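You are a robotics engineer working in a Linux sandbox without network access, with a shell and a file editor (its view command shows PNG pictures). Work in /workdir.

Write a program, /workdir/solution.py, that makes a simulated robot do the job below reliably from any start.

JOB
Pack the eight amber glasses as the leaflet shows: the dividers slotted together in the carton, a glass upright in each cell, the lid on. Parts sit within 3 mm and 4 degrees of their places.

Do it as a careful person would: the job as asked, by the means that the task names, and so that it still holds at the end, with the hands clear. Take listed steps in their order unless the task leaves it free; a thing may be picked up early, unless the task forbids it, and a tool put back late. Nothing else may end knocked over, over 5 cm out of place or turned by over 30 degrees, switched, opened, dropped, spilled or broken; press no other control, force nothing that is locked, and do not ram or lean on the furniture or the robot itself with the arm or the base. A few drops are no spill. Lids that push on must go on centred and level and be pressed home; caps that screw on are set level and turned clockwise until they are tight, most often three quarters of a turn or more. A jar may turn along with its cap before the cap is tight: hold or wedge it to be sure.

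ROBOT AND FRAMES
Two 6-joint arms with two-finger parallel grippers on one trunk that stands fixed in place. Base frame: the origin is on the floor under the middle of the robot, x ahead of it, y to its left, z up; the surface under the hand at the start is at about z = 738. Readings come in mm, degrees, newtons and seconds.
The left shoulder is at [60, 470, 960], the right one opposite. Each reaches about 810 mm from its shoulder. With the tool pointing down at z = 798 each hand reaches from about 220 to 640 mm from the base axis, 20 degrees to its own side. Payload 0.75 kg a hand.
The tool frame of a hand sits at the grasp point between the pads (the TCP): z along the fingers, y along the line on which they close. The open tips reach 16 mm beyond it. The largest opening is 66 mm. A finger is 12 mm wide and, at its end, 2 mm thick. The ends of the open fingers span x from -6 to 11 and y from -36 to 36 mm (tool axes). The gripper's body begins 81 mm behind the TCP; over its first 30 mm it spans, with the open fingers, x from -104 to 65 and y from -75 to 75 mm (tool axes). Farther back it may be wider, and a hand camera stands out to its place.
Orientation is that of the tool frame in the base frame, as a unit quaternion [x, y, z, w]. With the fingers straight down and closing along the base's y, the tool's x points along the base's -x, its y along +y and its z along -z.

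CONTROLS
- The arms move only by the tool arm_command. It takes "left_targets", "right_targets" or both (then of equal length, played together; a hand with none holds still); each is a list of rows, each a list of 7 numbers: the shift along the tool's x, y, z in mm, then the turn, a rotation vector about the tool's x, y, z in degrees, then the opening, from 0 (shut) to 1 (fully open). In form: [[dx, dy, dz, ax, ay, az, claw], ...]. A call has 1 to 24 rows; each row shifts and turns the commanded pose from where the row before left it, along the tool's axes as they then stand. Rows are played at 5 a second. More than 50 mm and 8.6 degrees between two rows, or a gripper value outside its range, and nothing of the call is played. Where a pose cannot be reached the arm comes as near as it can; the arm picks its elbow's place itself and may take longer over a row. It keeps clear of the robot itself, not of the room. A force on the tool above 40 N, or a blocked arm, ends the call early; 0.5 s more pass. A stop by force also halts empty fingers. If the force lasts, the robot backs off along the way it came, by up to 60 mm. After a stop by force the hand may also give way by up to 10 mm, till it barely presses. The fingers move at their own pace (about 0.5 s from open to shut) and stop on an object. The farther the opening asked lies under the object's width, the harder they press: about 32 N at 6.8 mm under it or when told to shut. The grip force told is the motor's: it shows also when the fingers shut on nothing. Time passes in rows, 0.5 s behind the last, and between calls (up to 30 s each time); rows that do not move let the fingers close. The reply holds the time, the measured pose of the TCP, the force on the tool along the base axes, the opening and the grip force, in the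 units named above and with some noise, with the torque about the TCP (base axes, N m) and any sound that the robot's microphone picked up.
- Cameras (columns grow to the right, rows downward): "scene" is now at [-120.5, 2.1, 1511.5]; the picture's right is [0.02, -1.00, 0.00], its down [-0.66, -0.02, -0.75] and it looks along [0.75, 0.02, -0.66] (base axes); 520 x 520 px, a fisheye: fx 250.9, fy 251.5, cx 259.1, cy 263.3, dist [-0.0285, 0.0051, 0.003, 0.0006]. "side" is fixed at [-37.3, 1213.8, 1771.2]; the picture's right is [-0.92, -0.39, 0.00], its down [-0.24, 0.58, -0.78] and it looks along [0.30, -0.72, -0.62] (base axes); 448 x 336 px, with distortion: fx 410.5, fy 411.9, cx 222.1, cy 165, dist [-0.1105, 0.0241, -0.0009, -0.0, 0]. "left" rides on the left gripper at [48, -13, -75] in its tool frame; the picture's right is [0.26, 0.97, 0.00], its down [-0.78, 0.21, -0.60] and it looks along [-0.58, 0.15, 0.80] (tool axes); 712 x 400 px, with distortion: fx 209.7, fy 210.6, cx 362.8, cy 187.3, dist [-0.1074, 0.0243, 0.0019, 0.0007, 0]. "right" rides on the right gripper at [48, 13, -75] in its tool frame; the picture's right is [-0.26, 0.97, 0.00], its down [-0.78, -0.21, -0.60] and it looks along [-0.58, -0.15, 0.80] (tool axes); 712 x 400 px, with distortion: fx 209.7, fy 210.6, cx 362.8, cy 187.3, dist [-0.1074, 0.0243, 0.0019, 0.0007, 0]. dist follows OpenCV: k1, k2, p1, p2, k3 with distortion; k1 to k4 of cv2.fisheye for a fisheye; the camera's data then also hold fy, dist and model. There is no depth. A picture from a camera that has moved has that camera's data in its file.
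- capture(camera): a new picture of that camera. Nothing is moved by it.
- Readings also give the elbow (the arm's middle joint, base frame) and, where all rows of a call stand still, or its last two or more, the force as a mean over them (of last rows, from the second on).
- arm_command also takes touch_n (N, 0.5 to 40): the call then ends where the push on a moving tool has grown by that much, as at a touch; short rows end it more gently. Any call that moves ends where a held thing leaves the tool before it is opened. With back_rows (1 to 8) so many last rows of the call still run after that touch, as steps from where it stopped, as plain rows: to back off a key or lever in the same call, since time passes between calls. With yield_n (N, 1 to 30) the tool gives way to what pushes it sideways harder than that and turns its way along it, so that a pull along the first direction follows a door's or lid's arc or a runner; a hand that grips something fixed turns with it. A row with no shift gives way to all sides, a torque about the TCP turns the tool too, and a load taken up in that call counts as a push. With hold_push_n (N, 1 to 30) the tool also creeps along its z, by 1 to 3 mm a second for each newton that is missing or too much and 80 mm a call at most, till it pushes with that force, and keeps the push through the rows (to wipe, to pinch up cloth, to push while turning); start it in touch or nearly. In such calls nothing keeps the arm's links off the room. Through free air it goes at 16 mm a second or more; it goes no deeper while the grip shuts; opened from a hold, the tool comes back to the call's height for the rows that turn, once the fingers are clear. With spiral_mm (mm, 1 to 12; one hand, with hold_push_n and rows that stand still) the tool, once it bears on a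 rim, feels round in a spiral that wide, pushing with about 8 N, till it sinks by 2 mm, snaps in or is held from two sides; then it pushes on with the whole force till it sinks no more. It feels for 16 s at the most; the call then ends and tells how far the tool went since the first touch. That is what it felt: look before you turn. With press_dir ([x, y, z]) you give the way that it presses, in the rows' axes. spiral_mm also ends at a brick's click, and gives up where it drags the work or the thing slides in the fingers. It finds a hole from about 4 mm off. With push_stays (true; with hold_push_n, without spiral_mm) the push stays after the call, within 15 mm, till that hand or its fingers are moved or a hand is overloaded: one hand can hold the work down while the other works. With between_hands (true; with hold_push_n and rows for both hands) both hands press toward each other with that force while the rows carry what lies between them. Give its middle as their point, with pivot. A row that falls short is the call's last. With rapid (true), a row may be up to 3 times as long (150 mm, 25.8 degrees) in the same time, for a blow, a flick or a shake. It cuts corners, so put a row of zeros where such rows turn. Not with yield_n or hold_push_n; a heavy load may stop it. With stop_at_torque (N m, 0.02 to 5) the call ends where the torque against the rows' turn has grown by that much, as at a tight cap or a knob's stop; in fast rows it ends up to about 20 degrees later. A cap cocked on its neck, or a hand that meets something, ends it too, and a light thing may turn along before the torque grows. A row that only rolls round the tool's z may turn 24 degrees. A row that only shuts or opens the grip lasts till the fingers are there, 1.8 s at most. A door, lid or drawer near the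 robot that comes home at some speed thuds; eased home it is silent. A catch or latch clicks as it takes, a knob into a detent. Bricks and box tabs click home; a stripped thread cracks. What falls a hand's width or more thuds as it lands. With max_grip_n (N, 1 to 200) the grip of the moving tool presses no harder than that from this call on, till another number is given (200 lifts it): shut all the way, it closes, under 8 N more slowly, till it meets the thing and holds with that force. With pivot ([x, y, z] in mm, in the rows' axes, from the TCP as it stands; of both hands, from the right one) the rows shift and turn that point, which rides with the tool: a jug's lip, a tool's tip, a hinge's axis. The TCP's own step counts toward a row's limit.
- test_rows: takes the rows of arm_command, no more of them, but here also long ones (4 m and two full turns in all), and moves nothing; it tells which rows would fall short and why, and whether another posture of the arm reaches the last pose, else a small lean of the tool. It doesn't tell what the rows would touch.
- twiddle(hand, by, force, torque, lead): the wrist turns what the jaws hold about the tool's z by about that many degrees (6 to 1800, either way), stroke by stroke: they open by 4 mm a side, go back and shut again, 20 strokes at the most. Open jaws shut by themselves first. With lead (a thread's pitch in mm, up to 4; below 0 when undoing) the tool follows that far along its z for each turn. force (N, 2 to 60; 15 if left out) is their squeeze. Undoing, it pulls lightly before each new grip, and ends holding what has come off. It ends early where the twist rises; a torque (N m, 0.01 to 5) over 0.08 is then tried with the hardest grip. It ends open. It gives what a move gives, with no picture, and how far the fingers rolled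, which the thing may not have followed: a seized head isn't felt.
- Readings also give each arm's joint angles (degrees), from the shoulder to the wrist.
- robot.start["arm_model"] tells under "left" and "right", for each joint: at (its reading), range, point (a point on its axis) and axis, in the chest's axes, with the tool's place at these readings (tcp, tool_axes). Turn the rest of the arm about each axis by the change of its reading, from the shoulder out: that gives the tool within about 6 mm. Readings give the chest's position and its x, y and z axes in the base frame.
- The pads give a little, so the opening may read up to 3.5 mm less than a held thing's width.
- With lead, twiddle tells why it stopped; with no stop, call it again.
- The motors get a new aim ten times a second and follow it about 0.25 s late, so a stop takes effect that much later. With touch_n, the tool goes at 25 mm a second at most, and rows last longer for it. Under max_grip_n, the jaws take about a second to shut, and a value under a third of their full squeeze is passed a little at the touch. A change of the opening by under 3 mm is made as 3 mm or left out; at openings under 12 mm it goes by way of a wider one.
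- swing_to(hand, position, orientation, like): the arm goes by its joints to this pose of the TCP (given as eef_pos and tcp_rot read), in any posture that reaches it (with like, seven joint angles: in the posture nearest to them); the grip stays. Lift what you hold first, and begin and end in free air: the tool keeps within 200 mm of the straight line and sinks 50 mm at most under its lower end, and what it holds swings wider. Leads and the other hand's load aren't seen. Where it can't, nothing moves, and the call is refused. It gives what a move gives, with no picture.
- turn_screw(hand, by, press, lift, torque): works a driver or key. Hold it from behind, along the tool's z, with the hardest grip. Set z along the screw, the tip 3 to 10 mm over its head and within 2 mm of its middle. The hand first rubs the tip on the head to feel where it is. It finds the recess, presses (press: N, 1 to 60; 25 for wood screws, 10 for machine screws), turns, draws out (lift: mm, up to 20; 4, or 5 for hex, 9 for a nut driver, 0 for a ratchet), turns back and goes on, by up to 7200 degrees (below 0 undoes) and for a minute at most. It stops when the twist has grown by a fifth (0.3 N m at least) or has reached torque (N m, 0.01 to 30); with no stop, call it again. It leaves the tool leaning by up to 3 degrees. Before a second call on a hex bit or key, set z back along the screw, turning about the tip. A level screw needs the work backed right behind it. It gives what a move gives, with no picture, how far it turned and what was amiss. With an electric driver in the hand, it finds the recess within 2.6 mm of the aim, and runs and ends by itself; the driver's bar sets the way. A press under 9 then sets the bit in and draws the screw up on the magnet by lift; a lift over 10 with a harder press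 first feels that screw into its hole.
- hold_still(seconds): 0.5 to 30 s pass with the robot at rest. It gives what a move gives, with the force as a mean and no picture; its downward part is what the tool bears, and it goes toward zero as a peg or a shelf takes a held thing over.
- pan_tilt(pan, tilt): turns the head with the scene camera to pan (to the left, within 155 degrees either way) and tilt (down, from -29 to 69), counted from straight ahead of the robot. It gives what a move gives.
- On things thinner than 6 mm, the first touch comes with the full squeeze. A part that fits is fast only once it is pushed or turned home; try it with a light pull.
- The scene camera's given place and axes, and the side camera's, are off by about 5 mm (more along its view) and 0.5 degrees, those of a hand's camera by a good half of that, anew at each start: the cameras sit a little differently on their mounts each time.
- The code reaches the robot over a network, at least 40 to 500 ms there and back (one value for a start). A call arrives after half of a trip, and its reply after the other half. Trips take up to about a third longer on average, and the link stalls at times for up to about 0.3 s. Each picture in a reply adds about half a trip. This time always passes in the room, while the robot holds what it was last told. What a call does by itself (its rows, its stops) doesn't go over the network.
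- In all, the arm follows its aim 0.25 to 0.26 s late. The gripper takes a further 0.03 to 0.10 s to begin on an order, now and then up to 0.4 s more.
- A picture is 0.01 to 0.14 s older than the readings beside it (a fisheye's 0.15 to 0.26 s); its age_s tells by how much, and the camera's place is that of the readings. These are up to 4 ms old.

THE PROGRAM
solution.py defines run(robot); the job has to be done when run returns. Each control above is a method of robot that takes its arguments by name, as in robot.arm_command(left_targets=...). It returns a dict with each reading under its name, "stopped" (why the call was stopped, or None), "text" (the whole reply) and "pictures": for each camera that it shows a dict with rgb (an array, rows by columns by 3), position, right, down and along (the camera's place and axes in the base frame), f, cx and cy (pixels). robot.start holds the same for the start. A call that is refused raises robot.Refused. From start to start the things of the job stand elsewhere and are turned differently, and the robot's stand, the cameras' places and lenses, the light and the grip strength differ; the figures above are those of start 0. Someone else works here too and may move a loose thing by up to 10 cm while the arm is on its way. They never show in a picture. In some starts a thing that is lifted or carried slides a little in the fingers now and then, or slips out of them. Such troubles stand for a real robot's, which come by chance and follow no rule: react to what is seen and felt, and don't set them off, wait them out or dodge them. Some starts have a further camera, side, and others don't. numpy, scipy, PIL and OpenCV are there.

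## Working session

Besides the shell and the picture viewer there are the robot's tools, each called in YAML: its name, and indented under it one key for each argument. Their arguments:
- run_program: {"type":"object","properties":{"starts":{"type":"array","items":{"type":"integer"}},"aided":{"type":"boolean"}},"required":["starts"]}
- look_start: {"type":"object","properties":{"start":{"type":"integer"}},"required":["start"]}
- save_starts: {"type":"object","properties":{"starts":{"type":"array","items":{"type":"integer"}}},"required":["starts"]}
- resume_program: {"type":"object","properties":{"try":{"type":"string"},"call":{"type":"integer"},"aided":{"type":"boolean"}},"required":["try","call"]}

Start 0 reads:
t: 0.0
left_eef_pos: [315.4, 727.0, 1007.3]
left_tcp_rot: [-0.001, 1.0, -0.009, -0.01]
left_ft_force: [0.1, -0.1, -1.3]
left_wrist_torque: [0.01, 0.04, 0.0]
left_width: 65.9
left_grasp_force: 0.1
left_joint angles: [-45.1, 2.4, 0.0, 97.2, -0.2, 82.0, -45.0]
left_elbow: [111.2, 521.0, 1256.9]
right_eef_pos: [262.3, -120.5, 1086.5]
right_tcp_rot: [-0.002, 1.0, -0.007, -0.003]
right_ft_force: [0.2, 0.0, 0.8]
right_wrist_torque: [-0.01, -0.01, 0.01]
right_width: 65.9
right_grasp_force: 0.0
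right_joint angles: [59.9, 9.8, 0.0, 72.4, 0.0, 98.7, 59.6]
right_elbow: [115.1, -375.0, 1246.0]
chest position: [0.2, -0.0, 959.8]
chest axes: [[1.0, 0.0, 0.0], [0.0, 1.0, 0.0], [0.0, 0.0, 1.0]]
head pan, tilt: [1.4, 41.6]
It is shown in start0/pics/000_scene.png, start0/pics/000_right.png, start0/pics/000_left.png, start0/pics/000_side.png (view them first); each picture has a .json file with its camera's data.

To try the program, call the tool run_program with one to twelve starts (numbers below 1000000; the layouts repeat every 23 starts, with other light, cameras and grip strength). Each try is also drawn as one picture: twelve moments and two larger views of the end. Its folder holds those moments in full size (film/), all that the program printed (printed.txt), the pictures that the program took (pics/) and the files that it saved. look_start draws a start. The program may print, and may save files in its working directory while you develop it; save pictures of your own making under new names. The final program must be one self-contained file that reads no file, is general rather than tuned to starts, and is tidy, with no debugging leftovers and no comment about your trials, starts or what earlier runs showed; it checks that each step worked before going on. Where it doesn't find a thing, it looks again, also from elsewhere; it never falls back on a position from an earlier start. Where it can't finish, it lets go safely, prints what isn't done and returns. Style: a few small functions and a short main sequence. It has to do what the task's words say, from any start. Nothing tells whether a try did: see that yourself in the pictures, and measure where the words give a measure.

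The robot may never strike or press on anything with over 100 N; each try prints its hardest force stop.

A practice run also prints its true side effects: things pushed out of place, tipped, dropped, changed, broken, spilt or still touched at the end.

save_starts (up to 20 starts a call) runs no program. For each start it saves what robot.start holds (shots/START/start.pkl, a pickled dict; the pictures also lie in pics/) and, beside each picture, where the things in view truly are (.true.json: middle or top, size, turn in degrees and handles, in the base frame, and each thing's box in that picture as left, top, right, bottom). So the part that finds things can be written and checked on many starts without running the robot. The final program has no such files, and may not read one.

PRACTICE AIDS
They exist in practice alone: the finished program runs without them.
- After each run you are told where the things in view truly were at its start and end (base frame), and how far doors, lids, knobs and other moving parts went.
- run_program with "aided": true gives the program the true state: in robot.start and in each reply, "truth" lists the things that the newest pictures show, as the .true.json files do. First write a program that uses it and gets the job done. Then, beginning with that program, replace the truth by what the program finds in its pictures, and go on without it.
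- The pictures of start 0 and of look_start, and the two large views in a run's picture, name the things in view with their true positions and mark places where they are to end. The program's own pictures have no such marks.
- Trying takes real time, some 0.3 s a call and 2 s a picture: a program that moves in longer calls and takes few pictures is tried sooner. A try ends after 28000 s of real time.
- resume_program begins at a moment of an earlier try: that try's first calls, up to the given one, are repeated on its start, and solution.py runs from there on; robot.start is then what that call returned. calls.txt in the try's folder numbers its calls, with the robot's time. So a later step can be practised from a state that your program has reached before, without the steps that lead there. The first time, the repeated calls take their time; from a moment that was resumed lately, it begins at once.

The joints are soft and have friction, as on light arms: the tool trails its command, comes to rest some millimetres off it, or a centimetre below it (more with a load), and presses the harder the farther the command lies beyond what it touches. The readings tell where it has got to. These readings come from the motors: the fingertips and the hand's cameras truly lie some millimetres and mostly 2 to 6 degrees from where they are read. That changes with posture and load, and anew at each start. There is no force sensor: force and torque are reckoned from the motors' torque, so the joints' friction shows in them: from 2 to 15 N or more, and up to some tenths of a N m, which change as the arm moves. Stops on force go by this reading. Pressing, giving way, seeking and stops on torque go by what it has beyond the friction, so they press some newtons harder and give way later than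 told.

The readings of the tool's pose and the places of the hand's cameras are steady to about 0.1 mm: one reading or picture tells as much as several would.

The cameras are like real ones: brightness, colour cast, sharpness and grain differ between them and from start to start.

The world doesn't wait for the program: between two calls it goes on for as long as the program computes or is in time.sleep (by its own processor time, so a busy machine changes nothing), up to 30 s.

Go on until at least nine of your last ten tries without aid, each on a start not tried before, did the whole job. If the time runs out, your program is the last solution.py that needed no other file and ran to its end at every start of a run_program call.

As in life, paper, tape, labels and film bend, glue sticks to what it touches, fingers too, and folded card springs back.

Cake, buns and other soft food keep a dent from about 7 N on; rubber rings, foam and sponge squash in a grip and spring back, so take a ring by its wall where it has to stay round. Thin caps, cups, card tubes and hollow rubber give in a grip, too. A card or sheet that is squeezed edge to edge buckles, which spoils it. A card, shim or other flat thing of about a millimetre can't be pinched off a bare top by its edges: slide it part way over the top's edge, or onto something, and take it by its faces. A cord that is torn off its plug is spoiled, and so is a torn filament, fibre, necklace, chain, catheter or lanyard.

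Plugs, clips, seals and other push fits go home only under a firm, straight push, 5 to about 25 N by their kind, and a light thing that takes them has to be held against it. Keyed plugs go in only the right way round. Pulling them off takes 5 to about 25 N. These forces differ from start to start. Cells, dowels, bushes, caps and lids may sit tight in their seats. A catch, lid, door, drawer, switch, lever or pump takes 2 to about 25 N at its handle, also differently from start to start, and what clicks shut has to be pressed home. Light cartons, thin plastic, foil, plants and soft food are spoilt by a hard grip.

```bash
cd /workdir; ls -laR . | head -50; cat start0/pics/*.json; nproc; free -g; python3 -V; pip list 2>/dev/null
```

```text
.:
total 16
drwxr-xr-x  4 agent agent 4096 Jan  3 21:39 .
drwxr-xr-x 22 root  root  4096 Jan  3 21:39 ..
drwxr-xr-x  2 agent agent 4096 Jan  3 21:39 pics
drwxr-xr-x  3 agent agent 4096 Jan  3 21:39 start0

./pics:
total 8
drwxr-xr-x 2 agent agent 4096 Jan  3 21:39 .
drwxr-xr-x 4 agent agent 4096 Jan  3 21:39 ..

./start0:
total 12
drwxr-xr-x 3 agent agent 4096 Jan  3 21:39 .
drwxr-xr-x 4 agent agent 4096 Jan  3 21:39 ..
drwxr-xr-x 2 agent agent 4096 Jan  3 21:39 pics

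./start0/pics:
total 1288
drwxr-xr-x 2 agent agent   4096 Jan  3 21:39 .
drwxr-xr-x 3 agent agent   4096 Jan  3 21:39 ..
-rw-r--r-- 1 agent agent    275 Jan  1  1970 000_left.json
-rw-r--r-- 1 agent agent 309595 Jan  1  1970 000_left.png
-rw-r--r-- 1 agent agent    276 Jan  1  1970 000_right.json
-rw-r--r-- 1 agent agent 351334 Jan  1  1970 000_right.png
-rw-r--r-- 1 agent agent    269 Jan  1  1970 000_scene.json
-rw-r--r-- 1 agent agent 406791 Jan  1  1970 000_scene.png
-rw-r--r-- 1 agent agent    275 Jan  1  1970 000_side.json
-rw-r--r-- 1 agent agent 218394 Jan  1  1970 000_side.png
{"position": [268.5, 715.6, 1083.5], "right": [-0.2575, 0.9662, -0.0108], "down": [0.7884, 0.2165, 0.5758], "along": [0.5587, 0.1398, -0.8176], "f": 209.7, "cx": 362.8, "cy": 187.3, "fy": 210.6, "dist": [-0.1074, 0.0243, 0.0019, 0.0007, 0], "model": "radial", "age_s": 0.036}{"position": [214.8, -106.6, 1162.0], "right": [0.252, 0.9676, -0.0146], "down": [0.7815, -0.1946, 0.5927], "along": [0.5707, -0.1608, -0.8053], "f": 209.7, "cx": 362.8, "cy": 187.3, "fy": 210.6, "dist": [-0.1074, 0.0243, 0.0019, 0.0007, 0], "model": "radial", "age_s": 0.031}{"position": [-120.5, 2.1, 1511.5], "right": [0.0243, -0.9997, 0.0], "down": [-0.664, -0.0161, -0.7476], "along": [0.7473, 0.0181, -0.6642], "f": 250.9, "cx": 259.1, "cy": 263.3, "fy": 251.5, "dist": [-0.0285, 0.0051, 0.003, 0.0006], "model": "fisheye", "age_s": 0.172}{"position": [-37.3, 1213.8, 1771.2], "right": [-0.9219, -0.3875, 0.0], "down": [-0.2419, 0.5754, -0.7813], "along": [0.3028, -0.7202, -0.6242], "f": 410.5, "cx": 222.1, "cy": 165.0, "fy": 411.9, "dist": [-0.1105, 0.0241, -0.0009, -0.0, 0], "model": "radial", "age_s": 0.032}2
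               total        used        free      shared  buff/cache   available
Mem:               3           0           3           0           0           3
Swap:              0           0           0
Python 3.13.15
```

View /workdir/start0/pics/000_scene.png

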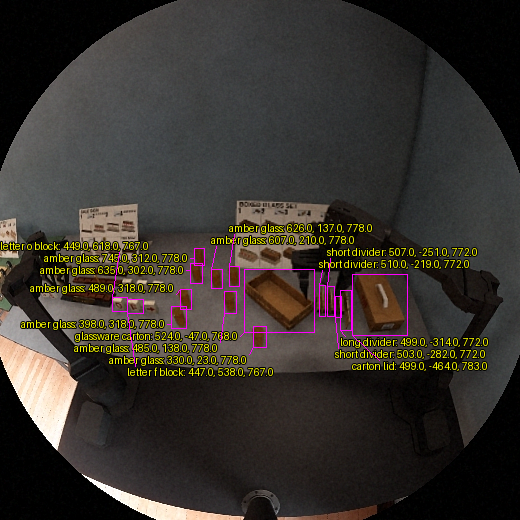

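View /workdir/start0/pics/000_right.png

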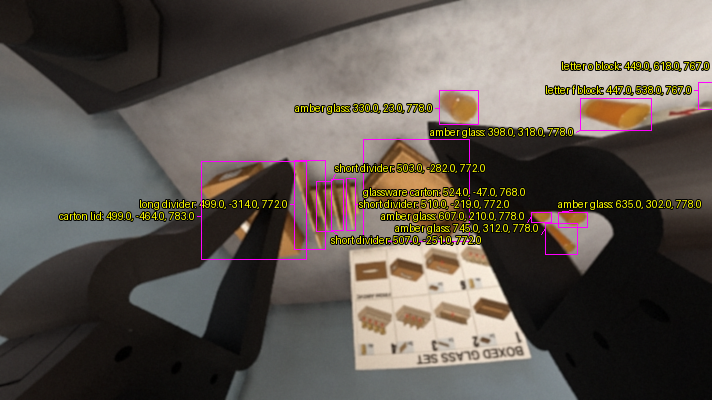

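View /workdir/start0/pics/000_left.png

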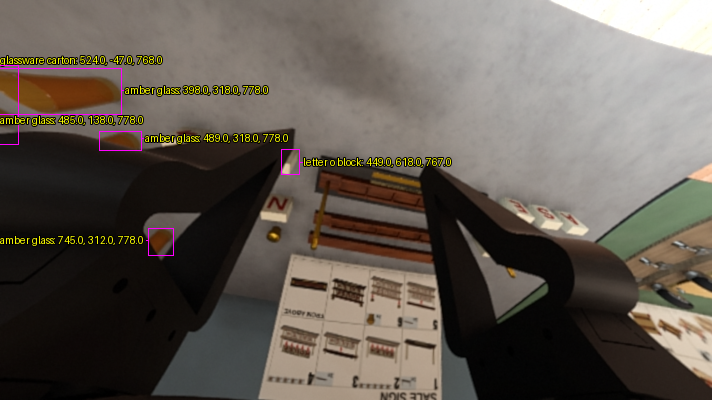

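View /workdir/start0/pics/000_side.png

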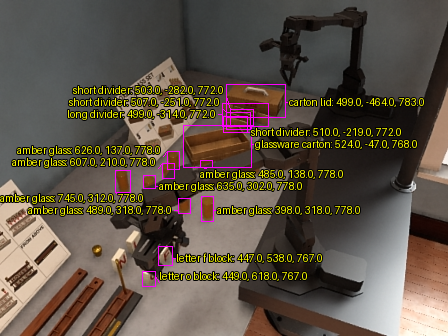

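save_starts:
  starts: [0,1,2,3,4,5,6,7,8,9,10,11,12,13,14,15,16,17,18,19]

```text
shots/0: start.pkl, pics/000_scene.true.json, pics/000_right.true.json, pics/000_left.true.json, pics/000_side.true.json
shots/1: start.pkl, pics/000_scene.true.json, pics/000_right.true.json, pics/000_left.true.json, pics/000_side.true.json
shots/2: start.pkl, pics/000_scene.true.json, pics/000_right.true.json, pics/000_left.true.json, pics/000_side.true.json
shots/3: start.pkl, pics/000_scene.true.json, pics/000_right.true.json, pics/000_left.true.json, pics/000_side.true.json
shots/4: start.pkl, pics/000_scene.true.json, pics/000_right.true.json, pics/000_left.true.json, pics/000_side.true.json
shots/5: start.pkl, pics/000_scene.true.json, pics/000_right.true.json, pics/000_left.true.json, pics/000_side.true.json
shots/6: start.pkl, pics/000_scene.true.json, pics/000_right.true.json, pics/000_left.true.json, pics/000_side.true.json
shots/7: start.pkl, pics/000_scene.true.json, pics/000_right.true.json, pics/000_left.true.json, pics/000_side.true.json
shots/8: start.pkl, pics/000_scene.true.json, pics/000_right.true.json, pics/000_left.true.json, pics/000_side.true.json
shots/9: start.pkl, pics/000_scene.true.json, pics/000_right.true.json, pics/000_left.true.json, pics/000_side.true.json
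shots/10: start.pkl, pics/000_scene.true.json, pics/000_right.true.json, pics/000_left.true.json, pics/000_side.true.json
shots/11: start.pkl, pics/000_scene.true.json, pics/000_right.true.json, pics/000_left.true.json, pics/000_side.true.json
shots/12: start.pkl, pics/000_scene.true.json, pics/000_right.true.json, pics/000_left.true.json, pics/000_side.true.json
shots/13: start.pkl, pics/000_scene.true.json, pics/000_right.true.json, pics/000_left.true.json, pics/000_side.true.json
shots/14: start.pkl, pics/000_scene.true.json, pics/000_right.true.json, pics/000_left.true.json, pics/000_side.true.json
shots/15: start.pkl, pics/000_scene.true.json, pics/000_right.true.json, pics/000_left.true.json, pics/000_side.true.json
shots/16: start.pkl, pics/000_scene.true.json, pics/000_right.true.json, pics/000_left.true.json, pics/000_side.true.json
shots/17: start.pkl, pics/000_scene.true.json, pics/000_right.true.json, pics/000_left.true.json, pics/000_side.true.json
shots/18: start.pkl, pics/000_scene.true.json, pics/000_right.true.json, pics/000_left.true.json, pics/000_side.true.json
shots/19: start.pkl, pics/000_scene.true.json, pics/000_right.true.json, pics/000_left.true.json, pics/000_side.true.json
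```

save_starts:
  starts: [20,21,22,23,24,25]

```text
shots/20: start.pkl, pics/000_scene.true.json, pics/000_right.true.json, pics/000_left.true.json, pics/000_side.true.json
shots/21: start.pkl, pics/000_scene.true.json, pics/000_right.true.json, pics/000_left.true.json, pics/000_side.true.json
shots/22: start.pkl, pics/000_scene.true.json, pics/000_right.true.json, pics/000_left.true.json, pics/000_side.true.json
shots/23: start.pkl, pics/000_scene.true.json, pics/000_right.true.json, pics/000_left.true.json, pics/000_side.true.json
shots/24: start.pkl, pics/000_scene.true.json, pics/000_right.true.json, pics/000_left.true.json, pics/000_side.true.json
shots/25: start.pkl, pics/000_scene.true.json, pics/000_right.true.json, pics/000_left.true.json, pics/000_side.true.json
```

```bash
cd /workdir; ls shots/0 shots/0/pics; cat shots/0/pics/000_scene.true.json; echo; python3 -c "
import pickle
d=pickle.load(open('shots/0/start.pkl','rb'))
for k,v in d.items():
    if k=='pictures':
        for c,p in v.items(): print(c,{a:(b if a!='rgb' else b.shape) for a,b in p.items()})
    else: print(k,v)
"; python3 -c "
import numpy, scipy, cv2, PIL; print(numpy.__version__, scipy.__version__, cv2.__version__, PIL.__version__)
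import pkgutil; print([m.name for m in pkgutil.iter_modules() if 'site-packages' in str(m.module_finder)])"
```

```text
shots/0:
pics
start.pkl

shots/0/pics:
000_left.json
000_left.png
000_left.true.json
000_right.json
000_right.png
000_right.true.json
000_scene.json
000_scene.png
000_scene.true.json
000_side.json
000_side.png
000_side.true.json
{"time_s": 0.0, "things": [{"name": "glassware carton", "centre": [524.0, -47.0, 768.0], "size": [255.0, 135.0, 60.0], "yaw": 43.0, "tilt": 0, "foot_top_z": [738.0, 798.0], "box": [244, 269, 314, 332]}, {"name": "long divider", "centre": [499.0, -314.0, 772.0], "size": [234.0, 4.0, 52.0], "yaw": -7.0, "tilt": 0, "foot_top_z": [746.0, 798.0], "box": [340, 290, 351, 330]}, {"name": "short divider", "centre": [510.0, -219.0, 772.0], "size": [115.0, 4.0, 52.0], "yaw": -7.0, "tilt": 0, "foot_top_z": [746.0, 798.0], "box": [319, 285, 325, 316]}, {"name": "short divider", "centre": [507.0, -251.0, 772.0], "size": [115.0, 4.0, 52.0], "yaw": -7.0, "tilt": 0, "foot_top_z": [746.0, 798.0], "box": [327, 286, 334, 316]}, {"name": "short divider", "centre": [503.0, -282.0, 772.0], "size": [115.0, 4.0, 52.0], "yaw": -7.0, "tilt": 0, "foot_top_z": [746.0, 798.0], "box": [335, 296, 341, 317]}, {"name": "amber glass", "centre": [485.0, 138.0, 778.0], "size": [43.0, 41.0, 80.0], "yaw": 116.0, "tilt": 0, "foot_top_z": [738.0, 818.0], "box": [224, 291, 236, 313]}, {"name": "amber glass", "centre": [330.0, 23.0, 778.0], "size": [43.0, 41.0, 80.0], "yaw": -141.0, "tilt": 0, "foot_top_z": [738.0, 818.0], "box": [253, 326, 266, 347]}, {"name": "amber glass", "centre": [607.0, 210.0, 778.0], "size": [43.0, 41.0, 80.0], "yaw": -29.0, "tilt": 0, "foot_top_z": [738.0, 818.0], "box": [211, 269, 222, 288]}, {"name": "amber glass", "centre": [745.0, 312.0, 778.0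], "size": [43.0, 41.0, 80.0], "yaw": 116.0, "tilt": 0, "foot_top_z": [738.0, 818.0], "box": [194, 248, 204, 265]}, {"name": "amber glass", "centre": [626.0, 137.0, 778.0], "size": [43.0, 41.0, 80.0], "yaw": -178.0, "tilt": 0, "foot_top_z": [738.0, 818.0], "box": [229, 266, 239, 286]}, {"name": "amber glass", "centre": [489.0, 318.0, 778.0], "size": [43.0, 41.0, 80.0], "yaw": -159.0, "tilt": 0, "foot_top_z": [738.0, 818.0], "box": [180, 289, 191, 309]}, {"name": "amber glass", "centre": [398.0, 318.0, 778.0], "size": [43.0, 41.0, 80.0], "yaw": 17.0, "tilt": 0, "foot_top_z": [738.0, 818.0], "box": [171, 306, 186, 328]}, {"name": "amber glass", "centre": [635.0, 302.0, 778.0], "size": [43.0, 41.0, 80.0], "yaw": -64.0, "tilt": 0, "foot_top_z": [738.0, 818.0], "box": [190, 263, 202, 283]}, {"name": "carton lid", "centre": [499.0, -464.0, 783.0], "size": [255.0, 135.0, 90.0], "yaw": -178.0, "tilt": 0, "foot_top_z": [738.0, 828.0], "box": [352, 274, 407, 335]}, {"name": "letter o block", "centre": [449.0, 618.0, 767.0], "size": [48.0, 20.0, 58.0], "yaw": -93.0, "tilt": 0, "foot_top_z": [738.0, 796.0], "box": [112, 297, 127, 311]}, {"name": "letter f block", "centre": [447.0, 538.0, 767.0], "size": [48.0, 20.0, 58.0], "yaw": -94.0, "tilt": 0, "foot_top_z": [738.0, 796.0], "box": [127, 299, 143, 313]}]}
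stopped None
text t: 0.0
left_eef_pos: [315.4, 727.0, 1007.3]
left_tcp_rot: [-0.001, 1.0, -0.009, -0.01]
left_ft_force: [0.1, -0.1, -1.3]
left_wrist_torque: [0.01, 0.04, 0.0]
left_width: 65.9
left_grasp_force: 0.1
left_joint angles: [-45.1, 2.4, 0.0, 97.2, -0.2, 82.0, -45.0]
left_elbow: [111.2, 521.0, 1256.9]
right_eef_pos: [262.3, -120.5, 1086.5]
right_tcp_rot: [-0.002, 1.0, -0.007, -0.003]
right_ft_force: [0.2, 0.0, 0.8]
right_wrist_torque: [-0.01, -0.01, 0.01]
right_width: 65.9
right_grasp_force: 0.0
right_joint angles: [59.9, 9.8, 0.0, 72.4, 0.0, 98.7, 59.6]
right_elbow: [115.1, -375.0, 1246.0]
chest position: [0.2, -0.0, 959.8]
chest axes: [[1.0, 0.0, 0.0], [0.0, 1.0, 0.0], [0.0, 0.0, 1.0]]
head pan, tilt: [1.4, 41.6]
t 0.0
left_eef_pos [315.4, 727.0, 1007.3]
left_tcp_rot [-0.001, 1.0, -0.009, -0.01]
left_ft_force [0.1, -0.1, -1.3]
left_wrist_torque [0.01, 0.04, 0.0]
left_width 65.9
left_grasp_force 0.1
left_joint angles [-45.1, 2.4, 0.0, 97.2, -0.2, 82.0, -45.0]
left_elbow [111.2, 521.0, 1256.9]
right_eef_pos [262.3, -120.5, 1086.5]
right_tcp_rot [-0.002, 1.0, -0.007, -0.003]
right_ft_force [0.2, 0.0, 0.8]
right_wrist_torque [-0.01, -0.01, 0.01]
right_width 65.9
right_grasp_force 0.0
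right_joint angles [59.9, 9.8, 0.0, 72.4, 0.0, 98.7, 59.6]
right_elbow [115.1, -375.0, 1246.0]
chest position [0.2, -0.0, 959.8]
chest axes [[1.0, 0.0, 0.0], [0.0, 1.0, 0.0], [0.0, 0.0, 1.0]]
head pan, tilt [1.4, 41.6]
scene {'position': array([-120.5,    2.1, 1511.5]), 'right': array([ 0.0243, -0.9997,  0.    ]), 'down': array([-0.664 , -0.0161, -0.7476]), 'along': array([ 0.7473,  0.0181, -0.6642]), 'f': 250.9, 'cx': 259.1, 'cy': 263.3, 'fy': 251.5, 'dist': array([-0.0285,  0.0051,  0.003 ,  0.0006]), 'model': 'fisheye', 'age_s': 0.172, 'rgb': (520, 520, 3)}
right {'position': array([ 214.8, -106.6, 1162. ]), 'right': array([ 0.252 ,  0.9676, -0.0146]), 'down': array([ 0.7815, -0.1946,  0.5927]), 'along': array([ 0.5707, -0.1608, -0.8053]), 'f': 209.7, 'cx': 362.8, 'cy': 187.3, 'fy': 210.6, 'dist': array([-0.1074,  0.0243,  0.0019,  0.0007,  0.    ]), 'model': 'radial', 'age_s': 0.031, 'rgb': (400, 712, 3)}
left {'position': array([ 268.5,  715.6, 1083.5]), 'right': array([-0.2575,  0.9662, -0.0108]), 'down': array([0.7884, 0.2165, 0.5758]), 'along': array([ 0.5587,  0.1398, -0.8176]), 'f': 209.7, 'cx': 362.8, 'cy': 187.3, 'fy': 210.6, 'dist': array([-0.1074,  0.0243,  0.0019,  0.0007,  0.    ]), 'model': 'radial', 'age_s': 0.036, 'rgb': (400, 712, 3)}
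side {'position': array([ -37.3, 1213.8, 1771.2]), 'right': array([-0.9219, -0.3875,  0.    ]), 'down': array([-0.2419,  0.5754, -0.7813]), 'along': array([ 0.3028, -0.7202, -0.6242]), 'f': 410.5, 'cx': 222.1, 'cy': 165.0, 'fy': 411.9, 'dist': array([-0.1105,  0.0241, -0.0009, -0.    ,  0.    ]), 'model': 'radial', 'age_s': 0.032, 'rgb': (336, 448, 3)}
arm_model {'left': {'at': [-45.08, 2.4, 0.0, 97.22, -0.18, 82.01, -44.99], 'range': [[-175.0, 175.0], [-104.0, 70.0], [0.0, 0.0], [2.0, 178.0], [-175.0, 175.0], [-105.0, 126.0], [-175.0, 175.0]], 'point': [[60.0, 470.0, -48.0], [60.0, 470.0, 0.0], [60.0, 470.0, 0.0], [110.9, 521.0, 297.2], [250.1, 660.6, 263.8], [319.7, 730.5, 247.1], [317.4, 728.6, 142.4]], 'axis': [[0.0, 0.0, -1.0], [-0.7081, 0.7061, 0.0], [0.0, 0.0, 0.0], [-0.7081, 0.7061, 0.0], [-0.6962, -0.6981, 0.1672], [-0.7077, 0.7065, 0.0031], [0.0224, 0.018, 0.9996]], 'slides': [False, False, False, False, False, False, False], 'tcp': [315.4, 726.9, 47.4], 'tool_axes': [[-0.9998, -0.0017, 0.0216], [-0.0021, 0.9998, -0.018], [-0.0216, -0.018, -0.9996]]}, 'right': {'at': [59.94, 9.79, 0.0, 72.42, 0.03, 98.72, 59.64], 'range': [[-175.0, 175.0], [-104.0, 70.0], [0.0, 0.0], [2.0, 178.0], [-175.0, 175.0], [-105.0, 126.0], [-175.0, 175.0]], 'point': [[60.0, -470.0, -48.1], [60.0, -470.0, 0.0], [60.0, -470.0, 0.0], [114.9, -375.1, 285.5], [214.2, -203.6, 312.6], [263.8, -117.8, 326.2], [262.9, -119.3, 221.5]], 'axis': [[0.0, 0.0, 1.0], [-0.8655, 0.5009, 0.0], [0.0, 0.0, 0.0], [-0.8655, 0.5009, 0.0], [0.4962, 0.8575, 0.1356], [-0.8656, 0.5008, 0.0005], [-0.0085, -0.0137, -0.9999]], 'slides': [False, False, False, False, False, False, False], 'tcp': [262.2, -120.6, 126.5], 'tool_axes': [[-1.0, -0.0046, 0.0078], [-0.0047, 0.9999, -0.0137], [-0.0077, -0.0137, -0.9999]]}}
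2.3.5 1.16.1 4.12.0 12.3.0
['OpenGL', 'PIL', 'absl', 'etils', 'fsspec', 'glfw', 'importlib_resources', 'mujoco', 'numpy', 'scipy', 'typing_extensions', 'zipp']
```

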